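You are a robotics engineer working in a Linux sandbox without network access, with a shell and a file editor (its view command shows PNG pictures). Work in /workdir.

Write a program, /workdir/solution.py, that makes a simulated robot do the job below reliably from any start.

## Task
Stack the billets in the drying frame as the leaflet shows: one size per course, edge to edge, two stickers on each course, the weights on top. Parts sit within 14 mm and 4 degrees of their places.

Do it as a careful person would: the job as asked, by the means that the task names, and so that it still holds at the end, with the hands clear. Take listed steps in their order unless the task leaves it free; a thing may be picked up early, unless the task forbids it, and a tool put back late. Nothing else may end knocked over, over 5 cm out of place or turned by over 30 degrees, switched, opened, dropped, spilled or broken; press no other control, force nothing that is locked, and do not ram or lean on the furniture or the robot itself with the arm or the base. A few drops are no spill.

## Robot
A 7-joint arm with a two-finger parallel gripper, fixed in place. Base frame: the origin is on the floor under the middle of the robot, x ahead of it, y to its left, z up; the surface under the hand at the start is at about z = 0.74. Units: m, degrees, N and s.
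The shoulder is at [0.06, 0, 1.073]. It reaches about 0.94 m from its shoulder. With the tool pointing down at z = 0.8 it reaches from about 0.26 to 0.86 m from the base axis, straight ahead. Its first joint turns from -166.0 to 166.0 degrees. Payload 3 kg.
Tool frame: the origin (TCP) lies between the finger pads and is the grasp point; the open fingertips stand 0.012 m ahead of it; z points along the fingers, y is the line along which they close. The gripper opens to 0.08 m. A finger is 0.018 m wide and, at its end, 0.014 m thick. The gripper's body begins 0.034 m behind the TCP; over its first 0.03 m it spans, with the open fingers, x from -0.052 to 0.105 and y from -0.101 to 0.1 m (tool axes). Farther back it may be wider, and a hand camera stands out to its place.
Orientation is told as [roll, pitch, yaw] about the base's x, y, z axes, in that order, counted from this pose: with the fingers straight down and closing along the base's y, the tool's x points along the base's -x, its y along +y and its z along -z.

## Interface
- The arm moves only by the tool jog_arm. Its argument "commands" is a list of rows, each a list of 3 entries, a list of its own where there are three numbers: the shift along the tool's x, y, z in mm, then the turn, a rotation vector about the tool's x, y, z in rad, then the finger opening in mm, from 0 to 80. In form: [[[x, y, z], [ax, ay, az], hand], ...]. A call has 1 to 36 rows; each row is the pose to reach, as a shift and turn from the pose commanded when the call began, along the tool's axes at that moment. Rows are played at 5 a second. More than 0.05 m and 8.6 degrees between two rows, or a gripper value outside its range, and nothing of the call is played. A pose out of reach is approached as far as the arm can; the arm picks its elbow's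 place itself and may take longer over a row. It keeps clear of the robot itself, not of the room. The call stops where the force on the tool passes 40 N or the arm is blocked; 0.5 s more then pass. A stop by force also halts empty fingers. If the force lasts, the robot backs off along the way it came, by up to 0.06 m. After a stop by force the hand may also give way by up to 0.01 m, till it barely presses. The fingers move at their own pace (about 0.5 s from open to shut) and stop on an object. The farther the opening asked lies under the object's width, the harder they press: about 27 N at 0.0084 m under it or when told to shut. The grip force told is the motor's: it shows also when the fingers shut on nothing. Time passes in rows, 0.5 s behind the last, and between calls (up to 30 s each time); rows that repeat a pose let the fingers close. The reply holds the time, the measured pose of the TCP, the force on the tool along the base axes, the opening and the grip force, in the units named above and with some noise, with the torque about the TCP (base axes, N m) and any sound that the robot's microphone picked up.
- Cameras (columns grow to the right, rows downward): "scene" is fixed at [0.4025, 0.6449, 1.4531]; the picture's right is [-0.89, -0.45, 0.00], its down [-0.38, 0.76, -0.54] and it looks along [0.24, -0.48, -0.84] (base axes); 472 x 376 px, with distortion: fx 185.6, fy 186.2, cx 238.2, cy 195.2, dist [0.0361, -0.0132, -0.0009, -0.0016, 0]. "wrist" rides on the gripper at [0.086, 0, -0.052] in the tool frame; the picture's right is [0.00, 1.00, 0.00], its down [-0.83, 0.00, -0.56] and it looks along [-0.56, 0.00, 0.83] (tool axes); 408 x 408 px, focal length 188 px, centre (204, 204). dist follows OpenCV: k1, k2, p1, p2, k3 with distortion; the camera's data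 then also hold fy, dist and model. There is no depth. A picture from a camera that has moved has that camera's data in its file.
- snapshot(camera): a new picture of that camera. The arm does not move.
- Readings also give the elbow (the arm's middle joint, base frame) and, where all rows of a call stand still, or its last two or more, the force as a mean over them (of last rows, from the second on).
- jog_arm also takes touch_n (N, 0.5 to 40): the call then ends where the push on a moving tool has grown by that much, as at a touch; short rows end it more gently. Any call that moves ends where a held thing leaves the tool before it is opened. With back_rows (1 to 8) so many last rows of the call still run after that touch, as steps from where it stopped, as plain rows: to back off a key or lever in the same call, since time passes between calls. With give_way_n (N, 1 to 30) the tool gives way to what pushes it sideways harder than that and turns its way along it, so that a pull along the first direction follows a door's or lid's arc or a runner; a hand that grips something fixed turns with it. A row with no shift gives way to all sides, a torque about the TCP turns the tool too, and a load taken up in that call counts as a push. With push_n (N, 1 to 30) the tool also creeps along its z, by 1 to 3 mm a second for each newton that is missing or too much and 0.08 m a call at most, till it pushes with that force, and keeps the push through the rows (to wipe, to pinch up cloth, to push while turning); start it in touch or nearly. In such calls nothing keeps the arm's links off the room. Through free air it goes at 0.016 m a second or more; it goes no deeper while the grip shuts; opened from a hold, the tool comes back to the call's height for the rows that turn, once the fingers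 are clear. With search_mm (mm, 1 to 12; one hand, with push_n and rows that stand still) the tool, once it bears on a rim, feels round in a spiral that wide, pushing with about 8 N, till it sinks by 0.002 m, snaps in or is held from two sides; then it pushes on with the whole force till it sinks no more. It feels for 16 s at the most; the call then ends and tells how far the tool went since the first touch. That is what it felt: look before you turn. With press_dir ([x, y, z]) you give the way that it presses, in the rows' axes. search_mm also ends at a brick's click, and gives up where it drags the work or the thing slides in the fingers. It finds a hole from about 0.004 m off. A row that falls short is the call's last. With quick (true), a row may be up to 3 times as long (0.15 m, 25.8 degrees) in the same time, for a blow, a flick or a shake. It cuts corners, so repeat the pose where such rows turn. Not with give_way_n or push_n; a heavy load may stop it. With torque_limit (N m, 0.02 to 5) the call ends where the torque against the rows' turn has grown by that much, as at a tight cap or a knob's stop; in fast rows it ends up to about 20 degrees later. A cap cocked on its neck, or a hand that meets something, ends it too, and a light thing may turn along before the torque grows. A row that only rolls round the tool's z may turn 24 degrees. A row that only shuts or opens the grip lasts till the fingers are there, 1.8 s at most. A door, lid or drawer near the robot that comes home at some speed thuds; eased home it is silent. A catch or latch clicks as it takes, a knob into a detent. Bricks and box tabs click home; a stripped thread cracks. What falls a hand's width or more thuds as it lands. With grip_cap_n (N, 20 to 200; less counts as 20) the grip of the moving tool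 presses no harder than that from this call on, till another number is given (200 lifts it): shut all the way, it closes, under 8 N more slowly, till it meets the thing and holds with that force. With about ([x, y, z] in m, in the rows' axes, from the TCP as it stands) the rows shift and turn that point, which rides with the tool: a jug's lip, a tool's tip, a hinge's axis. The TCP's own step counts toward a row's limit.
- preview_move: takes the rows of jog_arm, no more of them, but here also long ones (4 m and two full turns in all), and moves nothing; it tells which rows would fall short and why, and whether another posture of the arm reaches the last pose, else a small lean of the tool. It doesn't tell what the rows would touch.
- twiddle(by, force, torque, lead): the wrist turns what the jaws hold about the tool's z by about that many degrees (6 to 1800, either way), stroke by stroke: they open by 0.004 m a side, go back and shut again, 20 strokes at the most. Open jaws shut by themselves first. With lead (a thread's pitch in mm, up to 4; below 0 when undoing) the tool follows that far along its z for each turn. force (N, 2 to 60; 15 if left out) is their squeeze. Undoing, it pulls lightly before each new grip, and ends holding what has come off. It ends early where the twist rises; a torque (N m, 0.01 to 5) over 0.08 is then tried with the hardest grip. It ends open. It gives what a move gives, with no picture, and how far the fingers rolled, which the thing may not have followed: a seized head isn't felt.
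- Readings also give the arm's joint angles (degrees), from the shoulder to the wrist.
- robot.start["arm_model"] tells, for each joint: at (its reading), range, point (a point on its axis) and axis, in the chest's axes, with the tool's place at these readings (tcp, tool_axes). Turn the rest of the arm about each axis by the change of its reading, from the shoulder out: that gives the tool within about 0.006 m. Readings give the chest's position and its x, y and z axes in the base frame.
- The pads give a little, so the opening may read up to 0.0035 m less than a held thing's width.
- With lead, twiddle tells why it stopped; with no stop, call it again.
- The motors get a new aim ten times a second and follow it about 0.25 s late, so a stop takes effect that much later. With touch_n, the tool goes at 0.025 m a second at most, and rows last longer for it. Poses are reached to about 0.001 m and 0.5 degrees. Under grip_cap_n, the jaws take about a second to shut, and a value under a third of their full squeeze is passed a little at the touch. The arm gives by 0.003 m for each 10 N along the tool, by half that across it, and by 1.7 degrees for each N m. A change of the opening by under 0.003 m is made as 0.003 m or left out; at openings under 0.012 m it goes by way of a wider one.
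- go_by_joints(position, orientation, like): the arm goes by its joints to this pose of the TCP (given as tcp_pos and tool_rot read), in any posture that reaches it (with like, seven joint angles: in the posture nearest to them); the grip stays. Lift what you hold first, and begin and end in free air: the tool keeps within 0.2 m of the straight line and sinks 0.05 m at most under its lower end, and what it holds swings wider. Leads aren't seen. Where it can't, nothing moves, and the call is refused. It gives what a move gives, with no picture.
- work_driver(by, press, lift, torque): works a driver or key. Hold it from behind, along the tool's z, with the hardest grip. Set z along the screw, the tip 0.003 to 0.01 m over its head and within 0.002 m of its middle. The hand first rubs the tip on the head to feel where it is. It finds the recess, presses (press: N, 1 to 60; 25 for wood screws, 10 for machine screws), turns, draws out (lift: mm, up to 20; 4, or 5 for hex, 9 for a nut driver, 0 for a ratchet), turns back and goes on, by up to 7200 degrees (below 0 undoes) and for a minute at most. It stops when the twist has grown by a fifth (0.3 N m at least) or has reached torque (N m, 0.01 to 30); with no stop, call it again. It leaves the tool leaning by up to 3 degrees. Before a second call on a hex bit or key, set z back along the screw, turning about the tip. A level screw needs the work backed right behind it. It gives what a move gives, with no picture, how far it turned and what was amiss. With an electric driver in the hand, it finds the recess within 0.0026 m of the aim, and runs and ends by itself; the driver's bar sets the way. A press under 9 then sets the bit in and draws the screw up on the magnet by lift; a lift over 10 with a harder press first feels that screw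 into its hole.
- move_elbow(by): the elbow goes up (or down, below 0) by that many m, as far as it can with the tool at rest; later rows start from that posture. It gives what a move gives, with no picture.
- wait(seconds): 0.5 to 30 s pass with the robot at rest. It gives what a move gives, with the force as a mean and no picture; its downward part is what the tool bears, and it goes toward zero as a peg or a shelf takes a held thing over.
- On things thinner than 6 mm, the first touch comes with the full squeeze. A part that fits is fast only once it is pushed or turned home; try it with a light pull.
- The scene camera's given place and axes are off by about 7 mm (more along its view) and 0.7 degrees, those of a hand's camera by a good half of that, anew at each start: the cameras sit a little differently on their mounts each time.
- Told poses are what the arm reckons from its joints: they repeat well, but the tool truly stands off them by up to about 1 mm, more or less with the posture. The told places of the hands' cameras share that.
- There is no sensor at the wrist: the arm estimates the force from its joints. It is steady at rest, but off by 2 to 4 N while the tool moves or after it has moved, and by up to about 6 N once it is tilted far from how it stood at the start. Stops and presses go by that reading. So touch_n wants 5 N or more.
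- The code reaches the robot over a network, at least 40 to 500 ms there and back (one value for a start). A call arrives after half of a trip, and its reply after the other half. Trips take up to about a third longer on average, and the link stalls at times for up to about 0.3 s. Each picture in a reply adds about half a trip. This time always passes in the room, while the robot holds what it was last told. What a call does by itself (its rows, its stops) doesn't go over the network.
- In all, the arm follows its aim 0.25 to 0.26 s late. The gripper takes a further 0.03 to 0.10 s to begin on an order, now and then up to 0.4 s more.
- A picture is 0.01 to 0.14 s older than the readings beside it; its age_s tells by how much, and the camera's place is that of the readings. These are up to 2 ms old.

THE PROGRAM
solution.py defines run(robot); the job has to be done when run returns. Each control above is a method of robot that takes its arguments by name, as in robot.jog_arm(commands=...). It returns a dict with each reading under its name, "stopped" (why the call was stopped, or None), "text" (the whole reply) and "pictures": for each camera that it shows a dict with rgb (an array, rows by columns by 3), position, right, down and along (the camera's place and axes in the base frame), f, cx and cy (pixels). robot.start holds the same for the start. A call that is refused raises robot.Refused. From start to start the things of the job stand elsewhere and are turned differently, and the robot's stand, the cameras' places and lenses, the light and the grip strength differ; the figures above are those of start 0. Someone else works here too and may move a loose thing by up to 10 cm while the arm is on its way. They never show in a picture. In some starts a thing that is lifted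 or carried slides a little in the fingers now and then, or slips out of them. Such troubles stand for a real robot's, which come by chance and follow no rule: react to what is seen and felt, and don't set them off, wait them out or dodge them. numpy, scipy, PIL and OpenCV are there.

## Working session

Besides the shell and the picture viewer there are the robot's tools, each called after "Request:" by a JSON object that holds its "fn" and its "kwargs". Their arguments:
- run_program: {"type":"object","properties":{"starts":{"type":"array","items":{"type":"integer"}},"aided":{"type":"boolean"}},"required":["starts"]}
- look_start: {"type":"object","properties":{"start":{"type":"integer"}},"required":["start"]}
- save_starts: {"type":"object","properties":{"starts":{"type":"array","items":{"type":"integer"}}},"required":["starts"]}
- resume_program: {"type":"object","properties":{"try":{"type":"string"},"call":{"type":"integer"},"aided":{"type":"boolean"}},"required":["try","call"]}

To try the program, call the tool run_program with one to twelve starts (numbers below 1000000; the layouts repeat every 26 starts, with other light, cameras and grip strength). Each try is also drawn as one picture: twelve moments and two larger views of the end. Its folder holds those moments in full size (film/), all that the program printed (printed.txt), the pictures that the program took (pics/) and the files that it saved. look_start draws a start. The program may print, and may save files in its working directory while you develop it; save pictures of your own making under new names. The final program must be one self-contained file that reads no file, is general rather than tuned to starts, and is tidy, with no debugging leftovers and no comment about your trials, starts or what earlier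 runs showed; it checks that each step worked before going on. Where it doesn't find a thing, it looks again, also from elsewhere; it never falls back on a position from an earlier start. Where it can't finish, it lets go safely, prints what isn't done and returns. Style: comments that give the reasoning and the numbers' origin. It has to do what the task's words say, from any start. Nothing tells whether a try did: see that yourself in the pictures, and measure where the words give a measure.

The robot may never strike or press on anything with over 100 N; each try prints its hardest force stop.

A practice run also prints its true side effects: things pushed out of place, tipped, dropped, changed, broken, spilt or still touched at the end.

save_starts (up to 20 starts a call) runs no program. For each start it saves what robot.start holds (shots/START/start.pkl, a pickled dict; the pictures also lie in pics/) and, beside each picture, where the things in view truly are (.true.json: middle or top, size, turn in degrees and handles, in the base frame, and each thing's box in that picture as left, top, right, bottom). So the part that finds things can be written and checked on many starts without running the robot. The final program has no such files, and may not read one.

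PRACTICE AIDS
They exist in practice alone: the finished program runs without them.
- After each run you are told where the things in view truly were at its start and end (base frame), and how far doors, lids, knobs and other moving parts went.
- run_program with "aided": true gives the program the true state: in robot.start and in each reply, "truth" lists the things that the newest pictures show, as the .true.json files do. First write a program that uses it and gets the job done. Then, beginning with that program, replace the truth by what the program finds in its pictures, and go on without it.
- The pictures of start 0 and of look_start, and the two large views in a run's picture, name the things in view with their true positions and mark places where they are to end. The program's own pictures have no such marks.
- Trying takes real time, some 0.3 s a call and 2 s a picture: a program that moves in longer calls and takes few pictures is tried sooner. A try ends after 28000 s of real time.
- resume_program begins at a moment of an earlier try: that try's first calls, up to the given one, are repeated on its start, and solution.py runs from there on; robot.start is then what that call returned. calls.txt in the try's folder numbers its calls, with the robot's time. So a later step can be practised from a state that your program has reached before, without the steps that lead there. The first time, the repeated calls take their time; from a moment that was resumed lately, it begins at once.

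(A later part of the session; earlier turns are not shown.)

Request:
{"fn": "run_program", "kwargs": {"starts": [32,34,35,36,37,40,41,42,46,47,48,51], "aided": true}}

```text
start 32: the program ran to its end; ended at 1570 s after 633 calls; force stops 0; side effects: none; picture: runs/033_start32/film.png
truly, at the start (base frame, m): drying frame middle [0.505, 0.286, 0.83], turned -48.0 degrees; short square billet middle [0.284, 0.455, 0.755], turned -46.0 degrees; short square billet middle [0.13, 0.525, 0.755], turned -43.0 degrees; short square billet middle [0.641, 0.069, 0.755], turned -45.0 degrees; short square billet middle [0.75, -0.033, 0.755], turned -49.0 degrees; short square billet middle [0.917, -0.117, 0.755], turned -50.0 degrees; short sticker middle [0.446, 0.599, 0.748], turned 25.0 degrees; short sticker middle [0.626, 0.125, 0.748], turned -46.0 degrees; short narrow billet middle [0.18, 0.464, 0.752], turned -48.0 degrees; short narrow billet middle [0.036, 0.665, 0.752], turned -54.0 degrees; short narrow billet middle [0.405, 0.141, 0.752], turned 44.0 degrees; short narrow billet middle [0.753, -0.143, 0.752], turned 129.0 degrees; short sticker middle [0.283, 0.78, 0.748], turned -121.0 degrees; short sticker middle [0.819, 0.149, 0.748], turned 42.0 degrees; short wide billet middle [0.307, 0.363, 0.749], turned -44.0 degrees; short wide billet middle [0.076, 0.574, 0.749], turned -47.0 degrees
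truly, at the end (base frame, m): 
Looking again: the part slipped out of the fingers
Looking again: the part slipped out of the fingers
Looking again: the arm fell short
Looking again: the arm fell short
Looking again: the arm fell short
Looking again: the arm fell short
Looking again: the arm fell short
Looking again: the arm fell short
Not done. Still to be stacked: {'wide billet': 1, 'sticker': 2, 'weight': 2}

start 34: the program ran to its end; ended at 1805 s after 767 calls; force stops 0; side effects: none; picture: runs/033_start34/film.png
truly, at the start (base frame, m): drying frame middle [0.49, -0.038, 0.83], turned -89.0 degrees; short square billet middle [0.433, 0.232, 0.755], turned -88.0 degrees; short square billet middle [0.554, 0.397, 0.755], turned 89.0 degrees; short square billet middle [0.447, -0.302, 0.755], turned -89.0 degrees; short square billet middle [0.451, -0.442, 0.755], turned -91.0 degrees; short square billet middle [0.413, -0.605, 0.755], turned -88.0 degrees; short sticker middle [0.617, 0.253, 0.748], turned -9.0 degrees; short sticker middle [0.638, -0.309, 0.748], turned -1.0 degrees; short narrow billet middle [0.413, 0.299, 0.752], turned -90.0 degrees; short narrow billet middle [0.433, 0.592, 0.752], turned -90.0 degrees; short narrow billet middle [0.412, -0.231, 0.752], turned -86.0 degrees; short narrow billet middle [0.431, -0.532, 0.752], turned -94.0 degrees; short sticker middle [0.692, 0.204, 0.748], turned -7.0 degrees; short sticker middle [0.687, -0.274, 0.748], turned 3.0 degrees; short wide billet middle [0.406, 0.153, 0.749], turned 91.0 degrees; short wide billet middle [0.42, 0.487, 0.749], turned 102.0 degrees
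truly, at the end (base frame, m): drying frame middle [0.49, -0.038, 0.83], turned -89.0 degrees; short square billet middle [0.489, 0.034, 0.785], turned -89.0 degrees; short square billet middle [0.492, -0.036, 0.785], turned -89.0 degrees; short square billet middle [0.489, -0.001, 0.785], turned -89.0 degrees; short square billet middle [0.492, -0.106, 0.785], turned -89.0 degrees; short square billet middle [0.494, -0.071, 0.785], turned -89.0 degrees; short narrow billet middle [0.488, 0.029, 0.828], turned 91.0 degrees; short narrow billet middle [0.493, -0.059, 0.828], turned -89.0 degrees; short narrow billet middle [0.493, -0.103, 0.828], turned -89.0 degrees; short narrow billet middle [0.491, -0.015, 0.828], turned -89.0 degrees; short sticker middle [0.59, -0.036, 0.848], turned 1.0 degrees; short sticker middle [0.39, -0.039, 0.848], turned -179.0 degrees; short wide billet middle [0.492, -0.096, 0.865], turned 90.0 degrees; short wide billet middle [0.491, -0.038, 0.865], turned 90.0 degrees; short wide billet middle [0.491, 0.02, 0.865], turned -90.0 degrees; short sticker middle [0.59, -0.035, 0.882], turned -179.0 degrees
Looking again: the part slipped out of the fingers
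The stack is complete.

start 35: the program ran to its end; ended at 2206 s after 1115 calls; force stops 0; side effects: none; picture: runs/033_start35/film.png
truly, at the start (base frame, m): drying frame middle [0.461, -0.246, 0.83], turned -140.0 degrees; short square billet middle [0.602, 0.023, 0.755], turned -134.0 degrees; short square billet middle [0.758, 0.05, 0.755], turned -139.0 degrees; short square billet middle [0.276, -0.428, 0.755], turned -137.0 degrees; short square billet middle [0.13, -0.499, 0.755], turned -133.0 degrees; short square billet middle [-0.01, -0.603, 0.755], turned -126.0 degrees; short sticker middle [0.749, -0.15, 0.748], turned -43.0 degrees; short sticker middle [0.283, -0.755, 0.748], turned -11.0 degrees; short narrow billet middle [0.637, 0.075, 0.752], turned -135.0 degrees; short narrow billet middle [0.817, 0.239, 0.752], turned 45.0 degrees; short narrow billet middle [0.308, -0.343, 0.752], turned -135.0 degrees; short narrow billet middle [0.077, -0.54, 0.752], turned -135.0 degrees; short sticker middle [0.781, -0.185, 0.748], turned -44.0 degrees; short sticker middle [0.403, -0.569, 0.748], turned -52.0 degrees; short wide billet middle [0.572, -0.073, 0.749], turned -141.0 degrees; short wide billet middle [0.859, 0.095, 0.749], turned 45.0 degrees
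truly, at the end (base frame, m): drying frame middle [0.461, -0.246, 0.83], turned -140.0 degrees; short square billet middle [0.408, -0.293, 0.785], turned 40.0 degrees; short sticker middle [0.397, -0.169, 0.882], turned 130.0 degrees; short narrow billet middle [0.41, -0.289, 0.828], turned -140.0 degrees; short sticker middle [0.398, -0.168, 0.848], turned -50.0 degrees; short sticker middle [0.398, -0.169, 0.808], turned 130.0 degrees; short wide billet middle [0.507, -0.21, 0.865], turned -140.0 degrees; short wide billet middle [0.463, -0.248, 0.865], turned -140.0 degrees; short wide billet middle [0.418, -0.285, 0.865], turned -140.0 degrees; steel weight middle [0.526, -0.322, 0.897], turned -140.0 degrees; steel weight middle [0.397, -0.169, 0.897], turned -140.0 degrees; leaflet middle [0.752, -0.547, 0.873], turned -134.0 degrees
Looking again: the fingers did not close on the weight
Looking again: the part slipped out of the fingers
Looking again: the hand came down on something
Looking again: the hand came down on something
Looking again: the hand came down on something
Looking again: the hand came down on something
Looking again: the part slipped out of the fingers
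Looking again: the part slipped out of the fingers
The stack is complete.

start 36: the program ran to its end; ended at 1598 s after 693 calls; force stops 0; side effects: none; picture: runs/033_start36/film.png
truly, at the start (base frame, m): drying frame middle [0.518, 0.03, 0.83], turned -89.0 degrees; short square billet middle [0.436, 0.283, 0.755], turned -90.0 degrees; short square billet middle [0.398, 0.428, 0.755], turned -92.0 degrees; short square billet middle [0.46, -0.262, 0.755], turned -89.0 degrees; short square billet middle [0.453, -0.405, 0.755], turned -89.0 degrees; short square billet middle [0.417, -0.581, 0.755], turned -99.0 degrees; short sticker middle [0.635, 0.315, 0.748], turned 5.0 degrees; short sticker middle [0.762, -0.443, 0.748], turned -73.0 degrees; short narrow billet middle [0.451, 0.353, 0.752], turned -94.0 degrees; short narrow billet middle [0.516, 0.617, 0.752], turned -93.0 degrees; short narrow billet middle [0.473, -0.18, 0.752], turned 88.0 degrees; short narrow billet middle [0.42, -0.476, 0.752], turned -94.0 degrees; short sticker middle [0.695, 0.328, 0.748], turned 0.0 degrees; short sticker middle [0.675, -0.283, 0.748], turned -13.0 degrees; short wide billet middle [0.415, 0.216, 0.749], turned -90.0 degrees; short wide billet middle [0.427, 0.519, 0.749], turned -87.0 degrees
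truly, at the end (base frame, m): drying frame middle [0.518, 0.03, 0.83], turned -89.0 degrees; short square billet middle [0.521, -0.039, 0.785], turned -88.0 degrees; short sticker middle [0.618, 0.031, 0.808], turned 1.0 degrees; short sticker middle [0.418, 0.027, 0.882], turned 1.0 degrees; short narrow billet middle [0.521, -0.036, 0.828], turned -89.0 degrees; short sticker middle [0.618, 0.032, 0.848], turned 1.0 degrees; short wide billet middle [0.52, -0.027, 0.865], turned 92.0 degrees; short wide billet middle [0.52, 0.031, 0.865], turned -88.0 degrees; short wide billet middle [0.518, 0.089, 0.865], turned -88.0 degrees; short sticker middle [0.618, 0.032, 0.882], turned 1.0 degrees; steel weight middle [0.418, 0.027, 0.897], turned 91.0 degrees; steel weight middle [0.618, 0.032, 0.897], turned 91.0 degrees
The stack is complete.

start 37: the program ran to its end; ended at 1575 s after 829 calls; force stops 0; side effects: none; picture: runs/033_start37/film.png
truly, at the start (base frame, m): drying frame middle [0.498, 0.078, 0.83], turned -6.0 degrees; short square billet middle [0.397, 0.332, 0.755], turned -92.0 degrees; short square billet middle [0.44, 0.463, 0.755], turned -90.0 degrees; short square billet middle [0.441, -0.187, 0.755], turned -83.0 degrees; short square billet middle [0.426, -0.35, 0.755], turned -85.0 degrees; short square billet middle [0.399, -0.527, 0.755], turned -90.0 degrees; short sticker middle [0.626, 0.342, 0.748], turned 0.0 degrees; short sticker middle [0.687, -0.412, 0.748], turned -142.0 degrees; short narrow billet middle [0.407, 0.404, 0.752], turned -91.0 degrees; short narrow billet middle [0.429, 0.65, 0.752], turned 91.0 degrees; short narrow billet middle [0.405, -0.109, 0.752], turned -87.0 degrees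; short narrow billet middle [0.436, -0.427, 0.752], turned -90.0 degrees; short sticker middle [0.679, 0.376, 0.748], turned -3.0 degrees; short sticker middle [0.644, -0.182, 0.748], turned -8.0 degrees; short wide billet middle [0.457, 0.257, 0.749], turned -90.0 degrees; short wide billet middle [0.417, 0.537, 0.749], turned -90.0 degrees
truly, at the end (base frame, m): drying frame middle [0.498, 0.078, 0.83], turned -6.0 degrees; short square billet middle [0.567, 0.076, 0.785], turned 174.0 degrees; short square billet middle [0.497, 0.081, 0.785], turned 174.0 degrees; short square billet middle [0.427, 0.085, 0.785], turned -6.0 degrees; short square billet middle [0.462, 0.086, 0.785], turned -6.0 degrees; short square billet middle [0.532, 0.08, 0.785], turned -6.0 degrees; short narrow billet middle [0.475, 0.082, 0.828], turned 173.0 degrees; short narrow billet middle [0.562, 0.075, 0.828], turned 173.0 degrees; short narrow billet middle [0.431, 0.086, 0.828], turned -7.0 degrees; short narrow billet middle [0.519, 0.079, 0.828], turned -7.0 degrees; short sticker middle [0.51, 0.178, 0.848], turned -96.0 degrees; short wide billet middle [0.439, 0.086, 0.865], turned -7.0 degrees; short wide billet middle [0.555, 0.077, 0.865], turned -7.0 degrees; short wide billet middle [0.497, 0.082, 0.865], turned -7.0 degrees; short sticker middle [0.489, -0.02, 0.882], turned 85.0 degrees; short sticker middle [0.509, 0.179, 0.882], turned -96.0 degrees
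Looking again: the frame was not found
Looking again: the frame was not found
Looking again: the part slipped out of the fingers
Looking again: a weight is not where it was
The stack is complete.

start 40: the program ran to its end; ended at 1633 s after 812 calls; force stops 0; side effects: none; picture: runs/033_start40/film.png
truly, at the start (base frame, m): drying frame middle [0.583, -0.001, 0.83], turned -86.0 degrees; short square billet middle [0.532, 0.293, 0.755], turned -89.0 degrees; short square billet middle [0.511, 0.425, 0.755], turned -90.0 degrees; short square billet middle [0.518, -0.255, 0.755], turned -91.0 degrees; short square billet middle [0.525, -0.407, 0.755], turned -89.0 degrees; short square billet middle [0.542, -0.555, 0.755], turned -90.0 degrees; short sticker middle [0.737, 0.306, 0.748], turned -3.0 degrees; short sticker middle [0.74, -0.265, 0.748], turned 2.0 degrees; short narrow billet middle [0.508, 0.359, 0.752], turned -87.0 degrees; short narrow billet middle [0.567, 0.614, 0.752], turned -89.0 degrees; short narrow billet middle [0.515, -0.175, 0.752], turned -88.0 degrees; short narrow billet middle [0.545, -0.487, 0.752], turned -93.0 degrees; short sticker middle [0.792, 0.331, 0.748], turned 3.0 degrees; short sticker middle [0.791, -0.274, 0.748], turned -1.0 degrees; short wide billet middle [0.511, 0.209, 0.749], turned -92.0 degrees; short wide billet middle [0.59, 0.535, 0.749], turned -90.0 degrees
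truly, at the end (base frame, m): drying frame middle [0.583, -0.001, 0.83], turned -86.0 degrees; short square billet middle [0.579, 0.069, 0.785], turned -86.0 degrees; short narrow billet middle [0.577, 0.066, 0.828], turned 94.0 degrees; short narrow billet middle [0.585, -0.022, 0.828], turned 94.0 degrees; short sticker middle [0.682, 0.006, 0.882], turned 4.0 degrees; short sticker middle [0.682, 0.006, 0.848], turned 3.0 degrees; short wide billet middle [0.581, 0.058, 0.865], turned -86.0 degrees; short wide billet middle [0.587, -0.058, 0.865], turned 94.0 degrees; short wide billet middle [0.585, 0.0, 0.865], turned -86.0 degrees; short sticker middle [0.482, -0.006, 0.882], turned -176.0 degrees; steel weight middle [0.683, 0.005, 0.897], turned 93.0 degrees; steel weight middle [0.483, -0.008, 0.897], turned -86.0 degrees
Looking again: the fingers did not close on the weight
Looking again: a weight is not where it was
The stack is complete.

start 41: the program ran to its end; ended at 1461 s after 673 calls; force stops 0; side effects: none; picture: runs/033_start41/film.png
truly, at the start (base frame, m): drying frame middle [0.496, 0.027, 0.83], turned 4.0 degrees; short square billet middle [0.439, 0.278, 0.755], turned -90.0 degrees; short square billet middle [0.44, 0.417, 0.755], turned -89.0 degrees; short square billet middle [0.433, -0.256, 0.755], turned -86.0 degrees; short square billet middle [0.494, -0.401, 0.755], turned -88.0 degrees; short square billet middle [0.628, -0.554, 0.755], turned 89.0 degrees; short sticker middle [0.633, 0.276, 0.748], turned 178.0 degrees; short sticker middle [0.619, -0.216, 0.748], turned 3.0 degrees; short narrow billet middle [0.448, 0.353, 0.752], turned -93.0 degrees; short narrow billet middle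 [0.617, 0.597, 0.752], turned -82.0 degrees; short narrow billet middle [0.414, -0.184, 0.752], turned -92.0 degrees; short narrow billet middle [0.557, -0.479, 0.752], turned -95.0 degrees; short sticker middle [0.688, 0.243, 0.748], turned 0.0 degrees; short sticker middle [0.697, -0.264, 0.748], turned 1.0 degrees; short wide billet middle [0.447, 0.204, 0.749], turned -91.0 degrees; short wide billet middle [0.429, 0.493, 0.749], turned -88.0 degrees
truly, at the end (base frame, m): drying frame middle [0.496, 0.027, 0.83], turned 4.0 degrees; short square billet middle [0.529, 0.029, 0.785], turned 4.0 degrees; short square billet middle [0.459, 0.023, 0.785], turned -176.0 degrees; short square billet middle [0.424, 0.021, 0.785], turned 4.0 degrees; short square billet middle [0.494, 0.028, 0.785], turned 4.0 degrees; short square billet middle [0.564, 0.036, 0.785], turned -176.0 degrees; short narrow billet middle [0.472, 0.024, 0.828], turned -176.0 degrees; short narrow billet middle [0.56, 0.029, 0.828], turned -176.0 degrees; short narrow billet middle [0.428, 0.021, 0.828], turned 4.0 degrees; short narrow billet middle [0.515, 0.03, 0.828], turned 4.0 degrees; short sticker middle [0.49, 0.126, 0.848], turned -86.0 degrees; short wide billet middle [0.436, 0.023, 0.865], turned -177.0 degrees; short wide billet middle [0.551, 0.034, 0.865], turned 3.0 degrees; short wide billet middle [0.494, 0.028, 0.865], turned 3.0 degrees; short sticker middle [0.49, 0.126, 0.882], turned -86.0 degrees; short sticker middle [0.503, -0.073, 0.882], turned 94.0 degrees
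The stack is complete.

start 42: the program ran to its end; ended at 1773 s after 823 calls; force stops 0; side effects: none; picture: runs/033_start42/film.png
truly, at the start (base frame, m): drying frame middle [0.458, 0.093, 0.83], turned -180.0 degrees; short square billet middle [0.447, 0.335, 0.755], turned 91.0 degrees; short square billet middle [0.5, 0.485, 0.755], turned -91.0 degrees; short square billet middle [0.514, -0.211, 0.755], turned -89.0 degrees; short square billet middle [0.409, -0.352, 0.755], turned -85.0 degrees; short square billet middle [0.516, -0.551, 0.755], turned -111.0 degrees; short sticker middle [0.635, 0.335, 0.748], turned -169.0 degrees; short sticker middle [0.743, -0.17, 0.748], turned -172.0 degrees; short narrow billet middle [0.42, 0.404, 0.752], turned -87.0 degrees; short narrow billet middle [0.445, 0.638, 0.752], turned -95.0 degrees; short narrow billet middle [0.454, -0.087, 0.752], turned -100.0 degrees; short narrow billet middle [0.431, -0.435, 0.752], turned -91.0 degrees; short sticker middle [0.714, 0.504, 0.748], turned -177.0 degrees; short sticker middle [0.688, -0.21, 0.748], turned 1.0 degrees; short wide billet middle [0.428, 0.264, 0.749], turned -93.0 degrees; short wide billet middle [0.426, 0.554, 0.749], turned -90.0 degrees
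truly, at the end (base frame, m): drying frame middle [0.458, 0.093, 0.83], turned -180.0 degrees; short square billet middle [0.387, 0.094, 0.785], turned 0.0 degrees; short square billet middle [0.527, 0.096, 0.785], turned 180.0 degrees; short square billet middle [0.457, 0.091, 0.785], turned 0.0 degrees; short square billet middle [0.422, 0.092, 0.785], turned 0.0 degrees; short square billet middle [0.492, 0.097, 0.785], turned 0.0 degrees; short narrow billet middle [0.435, 0.094, 0.828], turned 0.0 degrees; short narrow billet middle [0.523, 0.093, 0.828], turned -180.0 degrees; short narrow billet middle [0.391, 0.093, 0.828], turned 0.0 degrees; short narrow billet middle [0.479, 0.093, 0.828], turned 0.0 degrees; short sticker middle [0.458, 0.193, 0.848], turned 91.0 degrees; short wide billet middle [0.458, 0.093, 0.865], turned 180.0 degrees; short wide billet middle [0.516, 0.094, 0.865], turned 0.0 degrees; short wide billet middle [0.4, 0.093, 0.865], turned 0.0 degrees; short sticker middle [0.459, 0.192, 0.882], turned 91.0 degrees; short sticker middle [0.46, -0.007, 0.882], turned -89.0 degrees
Looking again: no square billet was found that the hand can get at
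Looking again: the part slipped out of the fingers
The stack is complete.

start 46: the program ran to its end; ended at 1624 s after 728 calls; force stops 0; side effects: none; picture: runs/033_start46/film.png
truly, at the start (base frame, m): drying frame middle [0.477, 0.027, 0.83], turned -90.0 degrees; short square billet middle [0.448, 0.273, 0.755], turned -87.0 degrees; short square billet middle [0.413, 0.43, 0.755], turned -92.0 degrees; short square billet middle [0.443, -0.248, 0.755], turned -90.0 degrees; short square billet middle [0.461, -0.406, 0.755], turned -90.0 degrees; short square billet middle [0.411, -0.542, 0.755], turned 91.0 degrees; short sticker middle [0.646, 0.273, 0.748], turned -4.0 degrees; short sticker middle [0.621, -0.256, 0.748], turned 3.0 degrees; short narrow billet middle [0.429, 0.35, 0.752], turned 85.0 degrees; short narrow billet middle [0.459, 0.586, 0.752], turned -85.0 degrees; short narrow billet middle [0.446, -0.17, 0.752], turned 93.0 degrees; short narrow billet middle [0.399, -0.469, 0.752], turned -88.0 degrees; short sticker middle [0.708, 0.465, 0.748], turned -123.0 degrees; short sticker middle [0.687, -0.389, 0.748], turned -5.0 degrees; short wide billet middle [0.441, 0.204, 0.749], turned -90.0 degrees; short wide billet middle [0.426, 0.504, 0.749], turned -90.0 degrees
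truly, at the end (base frame, m): drying frame middle [0.477, 0.027, 0.83], turned -90.0 degrees; short square billet middle [0.48, -0.042, 0.785], turned 91.0 degrees; short narrow billet middle [0.48, -0.039, 0.828], turned 90.0 degrees; short sticker middle [0.577, 0.028, 0.882], turned 180.0 degrees; short wide billet middle [0.48, -0.032, 0.865], turned -90.0 degrees; short wide billet middle [0.478, 0.026, 0.865], turned 90.0 degrees; short wide billet middle [0.48, 0.084, 0.865], turned -90.0 degrees; short sticker middle [0.577, 0.03, 0.848], turned -179.0 degrees; steel weight middle [0.577, 0.028, 0.897], turned 91.0 degrees; steel weight middle [0.377, 0.026, 0.897], turned -89.0 degrees
Looking again: the fingers did not close on the weight
The stack is complete.

start 47: the program ran to its end; ended at 1442 s after 672 calls; force stops 0; side effects: none; picture: runs/033_start47/film.png
truly, at the start (base frame, m): drying frame middle [0.422, 0.356, 0.83], turned -44.0 degrees; short square billet middle [0.179, 0.508, 0.755], turned -45.0 degrees; short square billet middle [0.094, 0.627, 0.755], turned -46.0 degrees; short square billet middle [0.546, 0.123, 0.755], turned -44.0 degrees; short square billet middle [0.649, 0.005, 0.755], turned -39.0 degrees; short square billet middle [0.85, -0.078, 0.755], turned 140.0 degrees; short sticker middle [0.271, 0.713, 0.748], turned 45.0 degrees; short sticker middle [0.745, 0.195, 0.748], turned 52.0 degrees; short narrow billet middle [0.129, 0.561, 0.752], turned -51.0 degrees; short narrow billet middle [-0.065, 0.735, 0.752], turned -57.0 degrees; short narrow billet middle [0.548, 0.239, 0.752], turned -47.0 degrees; short narrow billet middle [0.803, 0.004, 0.752], turned -36.0 degrees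; short sticker middle [0.346, 0.716, 0.748], turned 51.0 degrees; short sticker middle [0.708, 0.336, 0.748], turned -129.0 degrees; short wide billet middle [0.215, 0.431, 0.749], turned 134.0 degrees; short wide billet middle [0.038, 0.673, 0.749], turned -47.0 degrees
truly, at the end (base frame, m): drying frame middle [0.422, 0.356, 0.83], turned -44.0 degrees; short square billet middle [0.37, 0.406, 0.785], turned -44.0 degrees; short sticker middle [0.491, 0.429, 0.848], turned 46.0 degrees; short narrow billet middle [0.375, 0.405, 0.828], turned -44.0 degrees; short wide billet middle [0.467, 0.321, 0.865], turned -44.0 degrees; short wide billet middle [0.422, 0.358, 0.865], turned -44.0 degrees; short wide billet middle [0.38, 0.398, 0.865], turned -44.0 degrees; short sticker middle [0.352, 0.285, 0.882], turned 46.0 degrees; short sticker middle [0.491, 0.428, 0.882], turned -134.0 degrees; steel weight middle [0.352, 0.285, 0.897], turned 136.0 degrees; steel weight middle [0.492, 0.428, 0.897], turned -44.0 degrees
The stack is complete.

start 48: the program ran to its end; ended at 1403 s after 665 calls; force stops 0; side effects: none; picture: runs/033_start48/film.png
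truly, at the start (base frame, m): drying frame middle [0.39, 0.326, 0.83], turned -41.0 degrees; short square billet middle [0.18, 0.498, 0.755], turned -48.0 degrees; short square billet middle [0.055, 0.6, 0.755], turned -47.0 degrees; short square billet middle [0.541, 0.109, 0.755], turned -45.0 degrees; short square billet middle [0.68, 0.03, 0.755], turned -45.0 degrees; short square billet middle [0.873, -0.024, 0.755], turned 150.0 degrees; short sticker middle [0.336, 0.644, 0.748], turned -129.0 degrees; short sticker middle [0.612, 0.33, 0.748], turned 43.0 degrees; short narrow billet middle [0.135, 0.557, 0.752], turned -49.0 degrees; short narrow billet middle [0.011, 0.788, 0.752], turned -34.0 degrees; short narrow billet middle [0.506, 0.181, 0.752], turned -47.0 degrees; short narrow billet middle [0.776, 0.016, 0.752], turned -46.0 degrees; short sticker middle [0.414, 0.663, 0.748], turned 51.0 degrees; short sticker middle [0.743, 0.286, 0.748], turned 47.0 degrees; short wide billet middle [0.24, 0.45, 0.749], turned -43.0 degrees; short wide billet middle [0.016, 0.658, 0.749], turned -45.0 degrees
truly, at the end (base frame, m): drying frame middle [0.39, 0.326, 0.83], turned -41.0 degrees; short narrow billet middle [0.337, 0.368, 0.828], turned 140.0 degrees; short sticker middle [0.454, 0.402, 0.848], turned -130.0 degrees; short wide billet middle [0.435, 0.29, 0.865], turned -40.0 degrees; short wide billet middle [0.392, 0.329, 0.865], turned -40.0 degrees; short wide billet middle [0.348, 0.367, 0.865], turned -40.0 degrees; short sticker middle [0.325, 0.25, 0.882], turned -131.0 degrees; short sticker middle [0.454, 0.402, 0.882], turned -130.0 degrees; steel weight middle [0.455, 0.403, 0.897], turned -40.0 degrees; steel weight middle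 [0.324, 0.251, 0.897], turned 140.0 degrees
The stack is complete.

start 51: the program ran to its end; ended at 1740 s after 907 calls; force stops 0; side effects: none; picture: runs/033_start51/film.png
truly, at the start (base frame, m): drying frame middle [0.295, 0.322, 0.83], turned 135.0 degrees; short square billet middle [0.138, 0.529, 0.755], turned -47.0 degrees; short square billet middle [0.037, 0.647, 0.755], turned -48.0 degrees; short square billet middle [0.506, 0.168, 0.755], turned -46.0 degrees; short square billet middle [0.63, 0.055, 0.755], turned -49.0 degrees; short square billet middle [0.836, 0.002, 0.755], turned -42.0 degrees; short sticker middle [0.287, 0.68, 0.748], turned 45.0 degrees; short sticker middle [0.691, 0.266, 0.748], turned 44.0 degrees; short narrow billet middle [0.087, 0.582, 0.752], turned -49.0 degrees; short narrow billet middle [-0.042, 0.798, 0.752], turned 132.0 degrees; short narrow billet middle [0.449, 0.217, 0.752], turned -48.0 degrees; short narrow billet middle [0.715, 0.012, 0.752], turned -36.0 degrees; short sticker middle [0.335, 0.699, 0.748], turned 48.0 degrees; short sticker middle [0.726, 0.339, 0.748], turned 51.0 degrees; short wide billet middle [0.22, 0.497, 0.749], turned -44.0 degrees; short wide billet middle [0.064, 0.78, 0.749], turned -43.0 degrees
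truly, at the end (base frame, m): drying frame middle [0.295, 0.322, 0.83], turned 135.0 degrees; short square billet middle [0.27, 0.348, 0.785], turned -45.0 degrees; short square billet middle [0.322, 0.3, 0.785], turned -45.0 degrees; short square billet middle [0.245, 0.372, 0.785], turned -45.0 degrees; short square billet middle [0.295, 0.323, 0.785], turned -45.0 degrees; short square billet middle [0.347, 0.276, 0.785], turned -45.0 degrees; short narrow billet middle [0.246, 0.368, 0.828], turned 136.0 degrees; short narrow billet middle [0.313, 0.309, 0.828], turned -44.0 degrees; short narrow billet middle [0.344, 0.278, 0.828], turned -44.0 degrees; short narrow billet middle [0.28, 0.339, 0.828], turned -44.0 degrees; short sticker middle [0.365, 0.394, 0.848], turned 45.0 degrees; short wide billet middle [0.338, 0.285, 0.865], turned -45.0 degrees; short wide billet middle [0.297, 0.325, 0.865], turned -45.0 degrees; short wide billet middle [0.254, 0.365, 0.865], turned -45.0 degrees; short sticker middle [0.364, 0.393, 0.882], turned -135.0 degrees; steel weight middle [0.365, 0.394, 0.897], turned 135.0 degrees
Looking again: the weight sits badly in the fingers
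Looking again: the weight sits badly in the fingers
Looking again: the part slipped out of the fingers
Looking again: the weight sits badly in the fingers
Looking again: the weight sits badly in the fingers
Looking again: the weight sits badly in the fingers
Not done. Still to be stacked: {'weight': 1}
```

```bash
cd /workdir; python dev/log.py '033_*'
```

```text
== 033_start32 Sc
TROUBLE the part slipped out of the fingers (645.8 415.9 785.1) (-0.10 -0.40 0.80) 122.8 () 
survey {} ((weight (645.4 415.9) 14.0)) cdc
TROUBLE the part slipped out of the fingers (685.4 416.7 898.4) (-0.80 -1.9 -0.50) 314.8 () 
survey {} ((weight (731.9 463.8) 14.0) (sticker (816.4 423.5) 16.0)) ..c..d......
10 stack nar (752 -145) 0 t1170 T (1 1 -11) 0 down 10.1 .d...d
TROUBLE the arm fell short (272.4 394.3 976.8) (0.20 -2.7 -1.6) 1562.1 (out of reach, approached as far as the arm can: row 7 (row 7: the arm would meet the robot) 
TROUBLE the arm fell short (272.4 394.3 977.0) (0.20 -2.6 -1.6) 1563.2 (out of reach, approached as far as the arm can: row 1 (row 1: the arm would meet the robot) 
TROUBLE the arm fell short (272.4 394.3 977.0) (0.10 -2.6 -1.6) 1564.4 (out of reach, approached as far as the arm can: row 2 (row 2: the arm would meet the robot) 
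TROUBLE the arm fell short (272.4 394.3 977.0) (0.10 -2.6 -1.6) 1565.7 (out of reach, approached as far as the arm can: row 2 (row 2: the arm would meet the robot) 
TROUBLE the arm fell short (272.4 394.3 977.0) (0.20 -2.6 -1.6) 1566.9 (out of reach, approached as far as the arm can: row 2 (row 2: the arm would meet the robot) 
TROUBLE the arm fell short (272.4 394.3 977.0) (0.10 -2.5 -1.6) 1568.2 (out of reach, approached as far as the arm can: row 2 (row 2: the arm would meet the robot) 
== 033_start34 S.c.dc..d......cd.....cd....
TROUBLE the part slipped out of the fingers (311.7 -359.0 787.0) (-0.20 -0.40 -3.0) 1615.0 () 
survey {} ((weight (312.2 -360.3) 14.0)) ..
== 033_start35 S.c
TROUBLE the fingers did not close on the weight (614.7 -396.0 756.5) (-1.9 2.3 0.70) 162.3 () 
survey {} ((weight (598.6 -335.6) 14.0)) d.c
TROUBLE the part slipped out of the fingers (644.1 -382.5 883.0) (-0.10 1.3 -1.0) 353.4 () 
survey {} ((weight (647.6 -382.4) 14.0)) c.......cd.
10 drag nar (308 -342) 12 t1039 dragged (14.3 21.5 9.0) (0.80 0.00 -1.6)  12: the arm was blocked (forearm on something outside); the commanded pose is now the measured one 
10 stack nar (283 -361) 14 t1066 STOP16.0 STOP25.6 
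TROUBLE the hand came down on something (286.7 -357.0 787.2) (0.50 1.2 -1.3) 1085.7 () S
10 stack nar (288 -363) 14 t1164 STOP15.3 STOP16.6 
TROUBLE the hand came down on something (289.2 -364.7 778.2) (-1.4 1.3 -1.4) 1191.1 () S
10 stack nar (288 -362) -14 t1263 STOP7.8 STOP19.1 
TROUBLE the hand came down on something (282.4 -366.6 780.7) (0.60 -0.60 -1.5) 1286.5 () S
10 stack nar (288 -362) 22 t1351 STOP11.5 STOP11.0 
TROUBLE the hand came down on something (287.1 -359.7 773.3) (-0.60 0.20 0.80) 1381.7 () S.....d..d..
TROUBLE the part slipped out of the fingers (117.7 -478.7 987.3) (1.0 0.30 -2.0) 1960.0 (heard: thud) 
survey {} ((weight (120.0 -476.2) 14.0)) .
TROUBLE the part slipped out of the fingers (117.5 -473.7 858.1) (1.7 0.30 -0.90) 2040.7 () 
survey {} ((weight (120.0 -475.6) 14.0)) .d
19 stack wei (722 -235) 22 t2170 held (6.7 -0.16) (1.9 -0.04) 98.6 
== 033_start36 S..cdc..
4 drag wid (432 -327) 12 t507 see (-0.18 2.2) -1.3 0.58 .....
9 stack nar (419 -476) 0 t863 T (-1 0 -10) 0 down 9.9 .....c.d.d...
== 033_start37 
TROUBLE the frame was not found (74.6 -418.6 1009.9) (0.80 0.20 0.40) 28.1 () 
TROUBLE the frame was not found (46.3 -439.1 1009.2) (0.70 2.0 -2.2) 57.4 () Scc....c......
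10 stack nar (429 648) 0 t820 down 5.0 .....d.d..
TROUBLE the part slipped out of the fingers (489.4 -251.9 990.3) (2.2 2.3 0.60) 1300.6 (heard: thud) 
survey {} ((weight (466.0 -289.9) 14.0)) 
18 stack wei (465 -289) 22 t1358 held (4.9 -0.67) (-1.5 -0.04) 100.8 d
19 stack wei (723 50) 22 t1419 see (0.00 0.00) 0.00 0 
TROUBLE a weight is not where it was (723.4 48.3 990.0) (1.2 0.90 -1.0) 1424.7 (out of reach, approached as far as the arm can: row 1) 
survey {} ((weight (701.5 113.1) 14.0)) dd.
== 033_start40 S.c........cc.
10 carry wei (515 -251) -14 t788 down 5.8 d.......d.
18 stack wei (386 -503) 22 t1294 held (-0.44 0.54) (-1.5 0.26) 100.2 c
TROUBLE the fingers did not close on the weight (848.6 26.3 754.7) (0.30 -0.70 0.60) 1348.2 () 
survey {} ((weight (765.9 22.6) 14.0)) d
19 carry wei (792 71) 22 t1450 see (0.92 0.20) 0.08 0 
TROUBLE a weight is not where it was (798.0 84.8 838.0) (-0.10 -0.20 0.40) 1463.1 () Sdc.
== 033_start41 S.cc...cdc................
== 033_start42 
survey {'square billet': 1, 'narrow billet': 1} () 
survey {'square billet': 1, 'narrow billet': 1} () .d.dc..c
TROUBLE no square billet was found that the hand can get at (514.6 -189.5 990.6) (-0.30 -1.4 -1.2) 537.9 () 
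survey {} ((narrow billet (444.6 636.9) 24.0) (square billet (500.0 484.9) 30.0)) ......cd
10 stack nar (444 636) 0 t1072 down 6.5 ......d..
TROUBLE the part slipped out of the fingers (678.0 27.1 899.9) (-0.20 2.3 -0.50) 1586.3 () 
survey {} ((weight (678.1 25.5) 14.0)) 
18 stack wei (678 25) 22 t1658 held (4.7 0.47) (-1.6 0.05) 98.8 thread 11.4 d
19 stack wei (723 87) 22 t1733 held (5.2 0.43) (0.57 0.06) 99.6 
== 033_start46 S..c
TROUBLE the fingers did not close on the weight (682.6 -9.2 756.2) (-0.50 -0.10 0.90) 257.0 () 
survey {} ((weight (638.2 -74.8) 14.0)) ........d
10 stack nar (448 -202) 7 t899 see (-0.66 7.6) 2.6 1.0 ....d
15 stack wid (440 257) 7 t1223 see (-0.22 8.4) 2.6 1.0 .d.dcd..
== 033_start47 Scd.
1 carry wei (552 536) -14 t219 see (-9.7 -6.6) -0.01 1.0 ..
3 stack squ (94 627) 0 t388 T (-1 1 -7) 0 down 6.8 ......d.....d
15 stack wid (217 459) 0 t1139 T (6 0 0) 0 course 1.0 ((-1 1) (-2 0) (-7 -1)) T (-7 -1 0) 0 d.d..
19 stack wei (677 -167) 22 t1401 see (-0.03 0.98) 0.02 0.40 
== 033_start48 S..c.
3 stack squ (679 29) 0 t308 down 7.1 ......
10 drag nar (505 181) 12 t731 dragged (-28.1 25.1 10.0) (1.5 -0.20 -0.20)  10: the arm was blocked (forearm on something outside); the commanded pose is now the measured one 
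10 drag nar (515 164) 12 t757 top 10.1 dragged (-19.6 18.2 -0.40) (0.80 0.80 0.30)  8: the arm was blocked (forearm on something outside); the commanded pose is now the measured one .....d
15 stack wid (360 582) 14 t1092 T (0 1 -6) -1 down 5.6 d.
17 drag sti (412 782) 25 t1229 see (-0.01 -0.27) -0.08 0.58 ..d
19 stack wei (566 534) 22 t1359 thread 27.1 
== 033_start51 Sc.......
7 stack nar (87 581) 0 t532 down 5.3 ..d....
14 stack wid (65 779) 0 t936 T (2 1 -7) 0 down 7.5 d.d
16 stack sti (705 400) 0 t1134 see (-1.4 -3.4) -5.6 1.0 d.
18 stack wei (543 478) 22 t1243 held (5.7 -0.66) (0.86 0.33) 100.6 d
19 stack wei (511 601) 22 t1301 held (-12.4 1.6) (-9.4 1.3) 102.0 
TROUBLE the weight sits badly in the fingers (223.0 253.1 990.7) (2.1 -2.5 -2.9) 1336.4 () S
19 stack wei (510 600) 22 t1413 held (-11.7 -1.8) (9.4 1.0) 102.4 
TROUBLE the weight sits badly in the fingers (222.5 252.2 988.6) (1.4 -1.0 -5.4) 1440.3 () 
TROUBLE the part slipped out of the fingers (472.5 563.8 990.6) (1.9 -2.0 3.3) 1445.0 (heard: thud) S
19 stack wei (451 535) 30 t1502 held (-15.9 1.2) (-12.6 1.0) 104.8 
TROUBLE the weight sits badly in the fingers (222.5 253.5 991.4) (2.7 -1.2 -5.4) 1529.3 (out of reach, approached as far as the arm can: row 1) S
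19 stack wei (451 535) 30 t1600 held (-20.0 2.7) (-15.7 1.9) 108.0 
TROUBLE the weight sits badly in the fingers (219.4 256.3 989.6) (1.7 -1.6 -3.3) 1626.6 (out of reach, approached as far as the arm can: row 1) S
19 stack wei (451 535) 38 t1697 held (-3.1 0.71) (-4.0 0.29) 101.0 
TROUBLE the weight sits badly in the fingers (221.7 254.1 990.0) (1.5 0.20 -3.8) 1724.6 (out of reach, approached as far as the arm can: row 1) 
```

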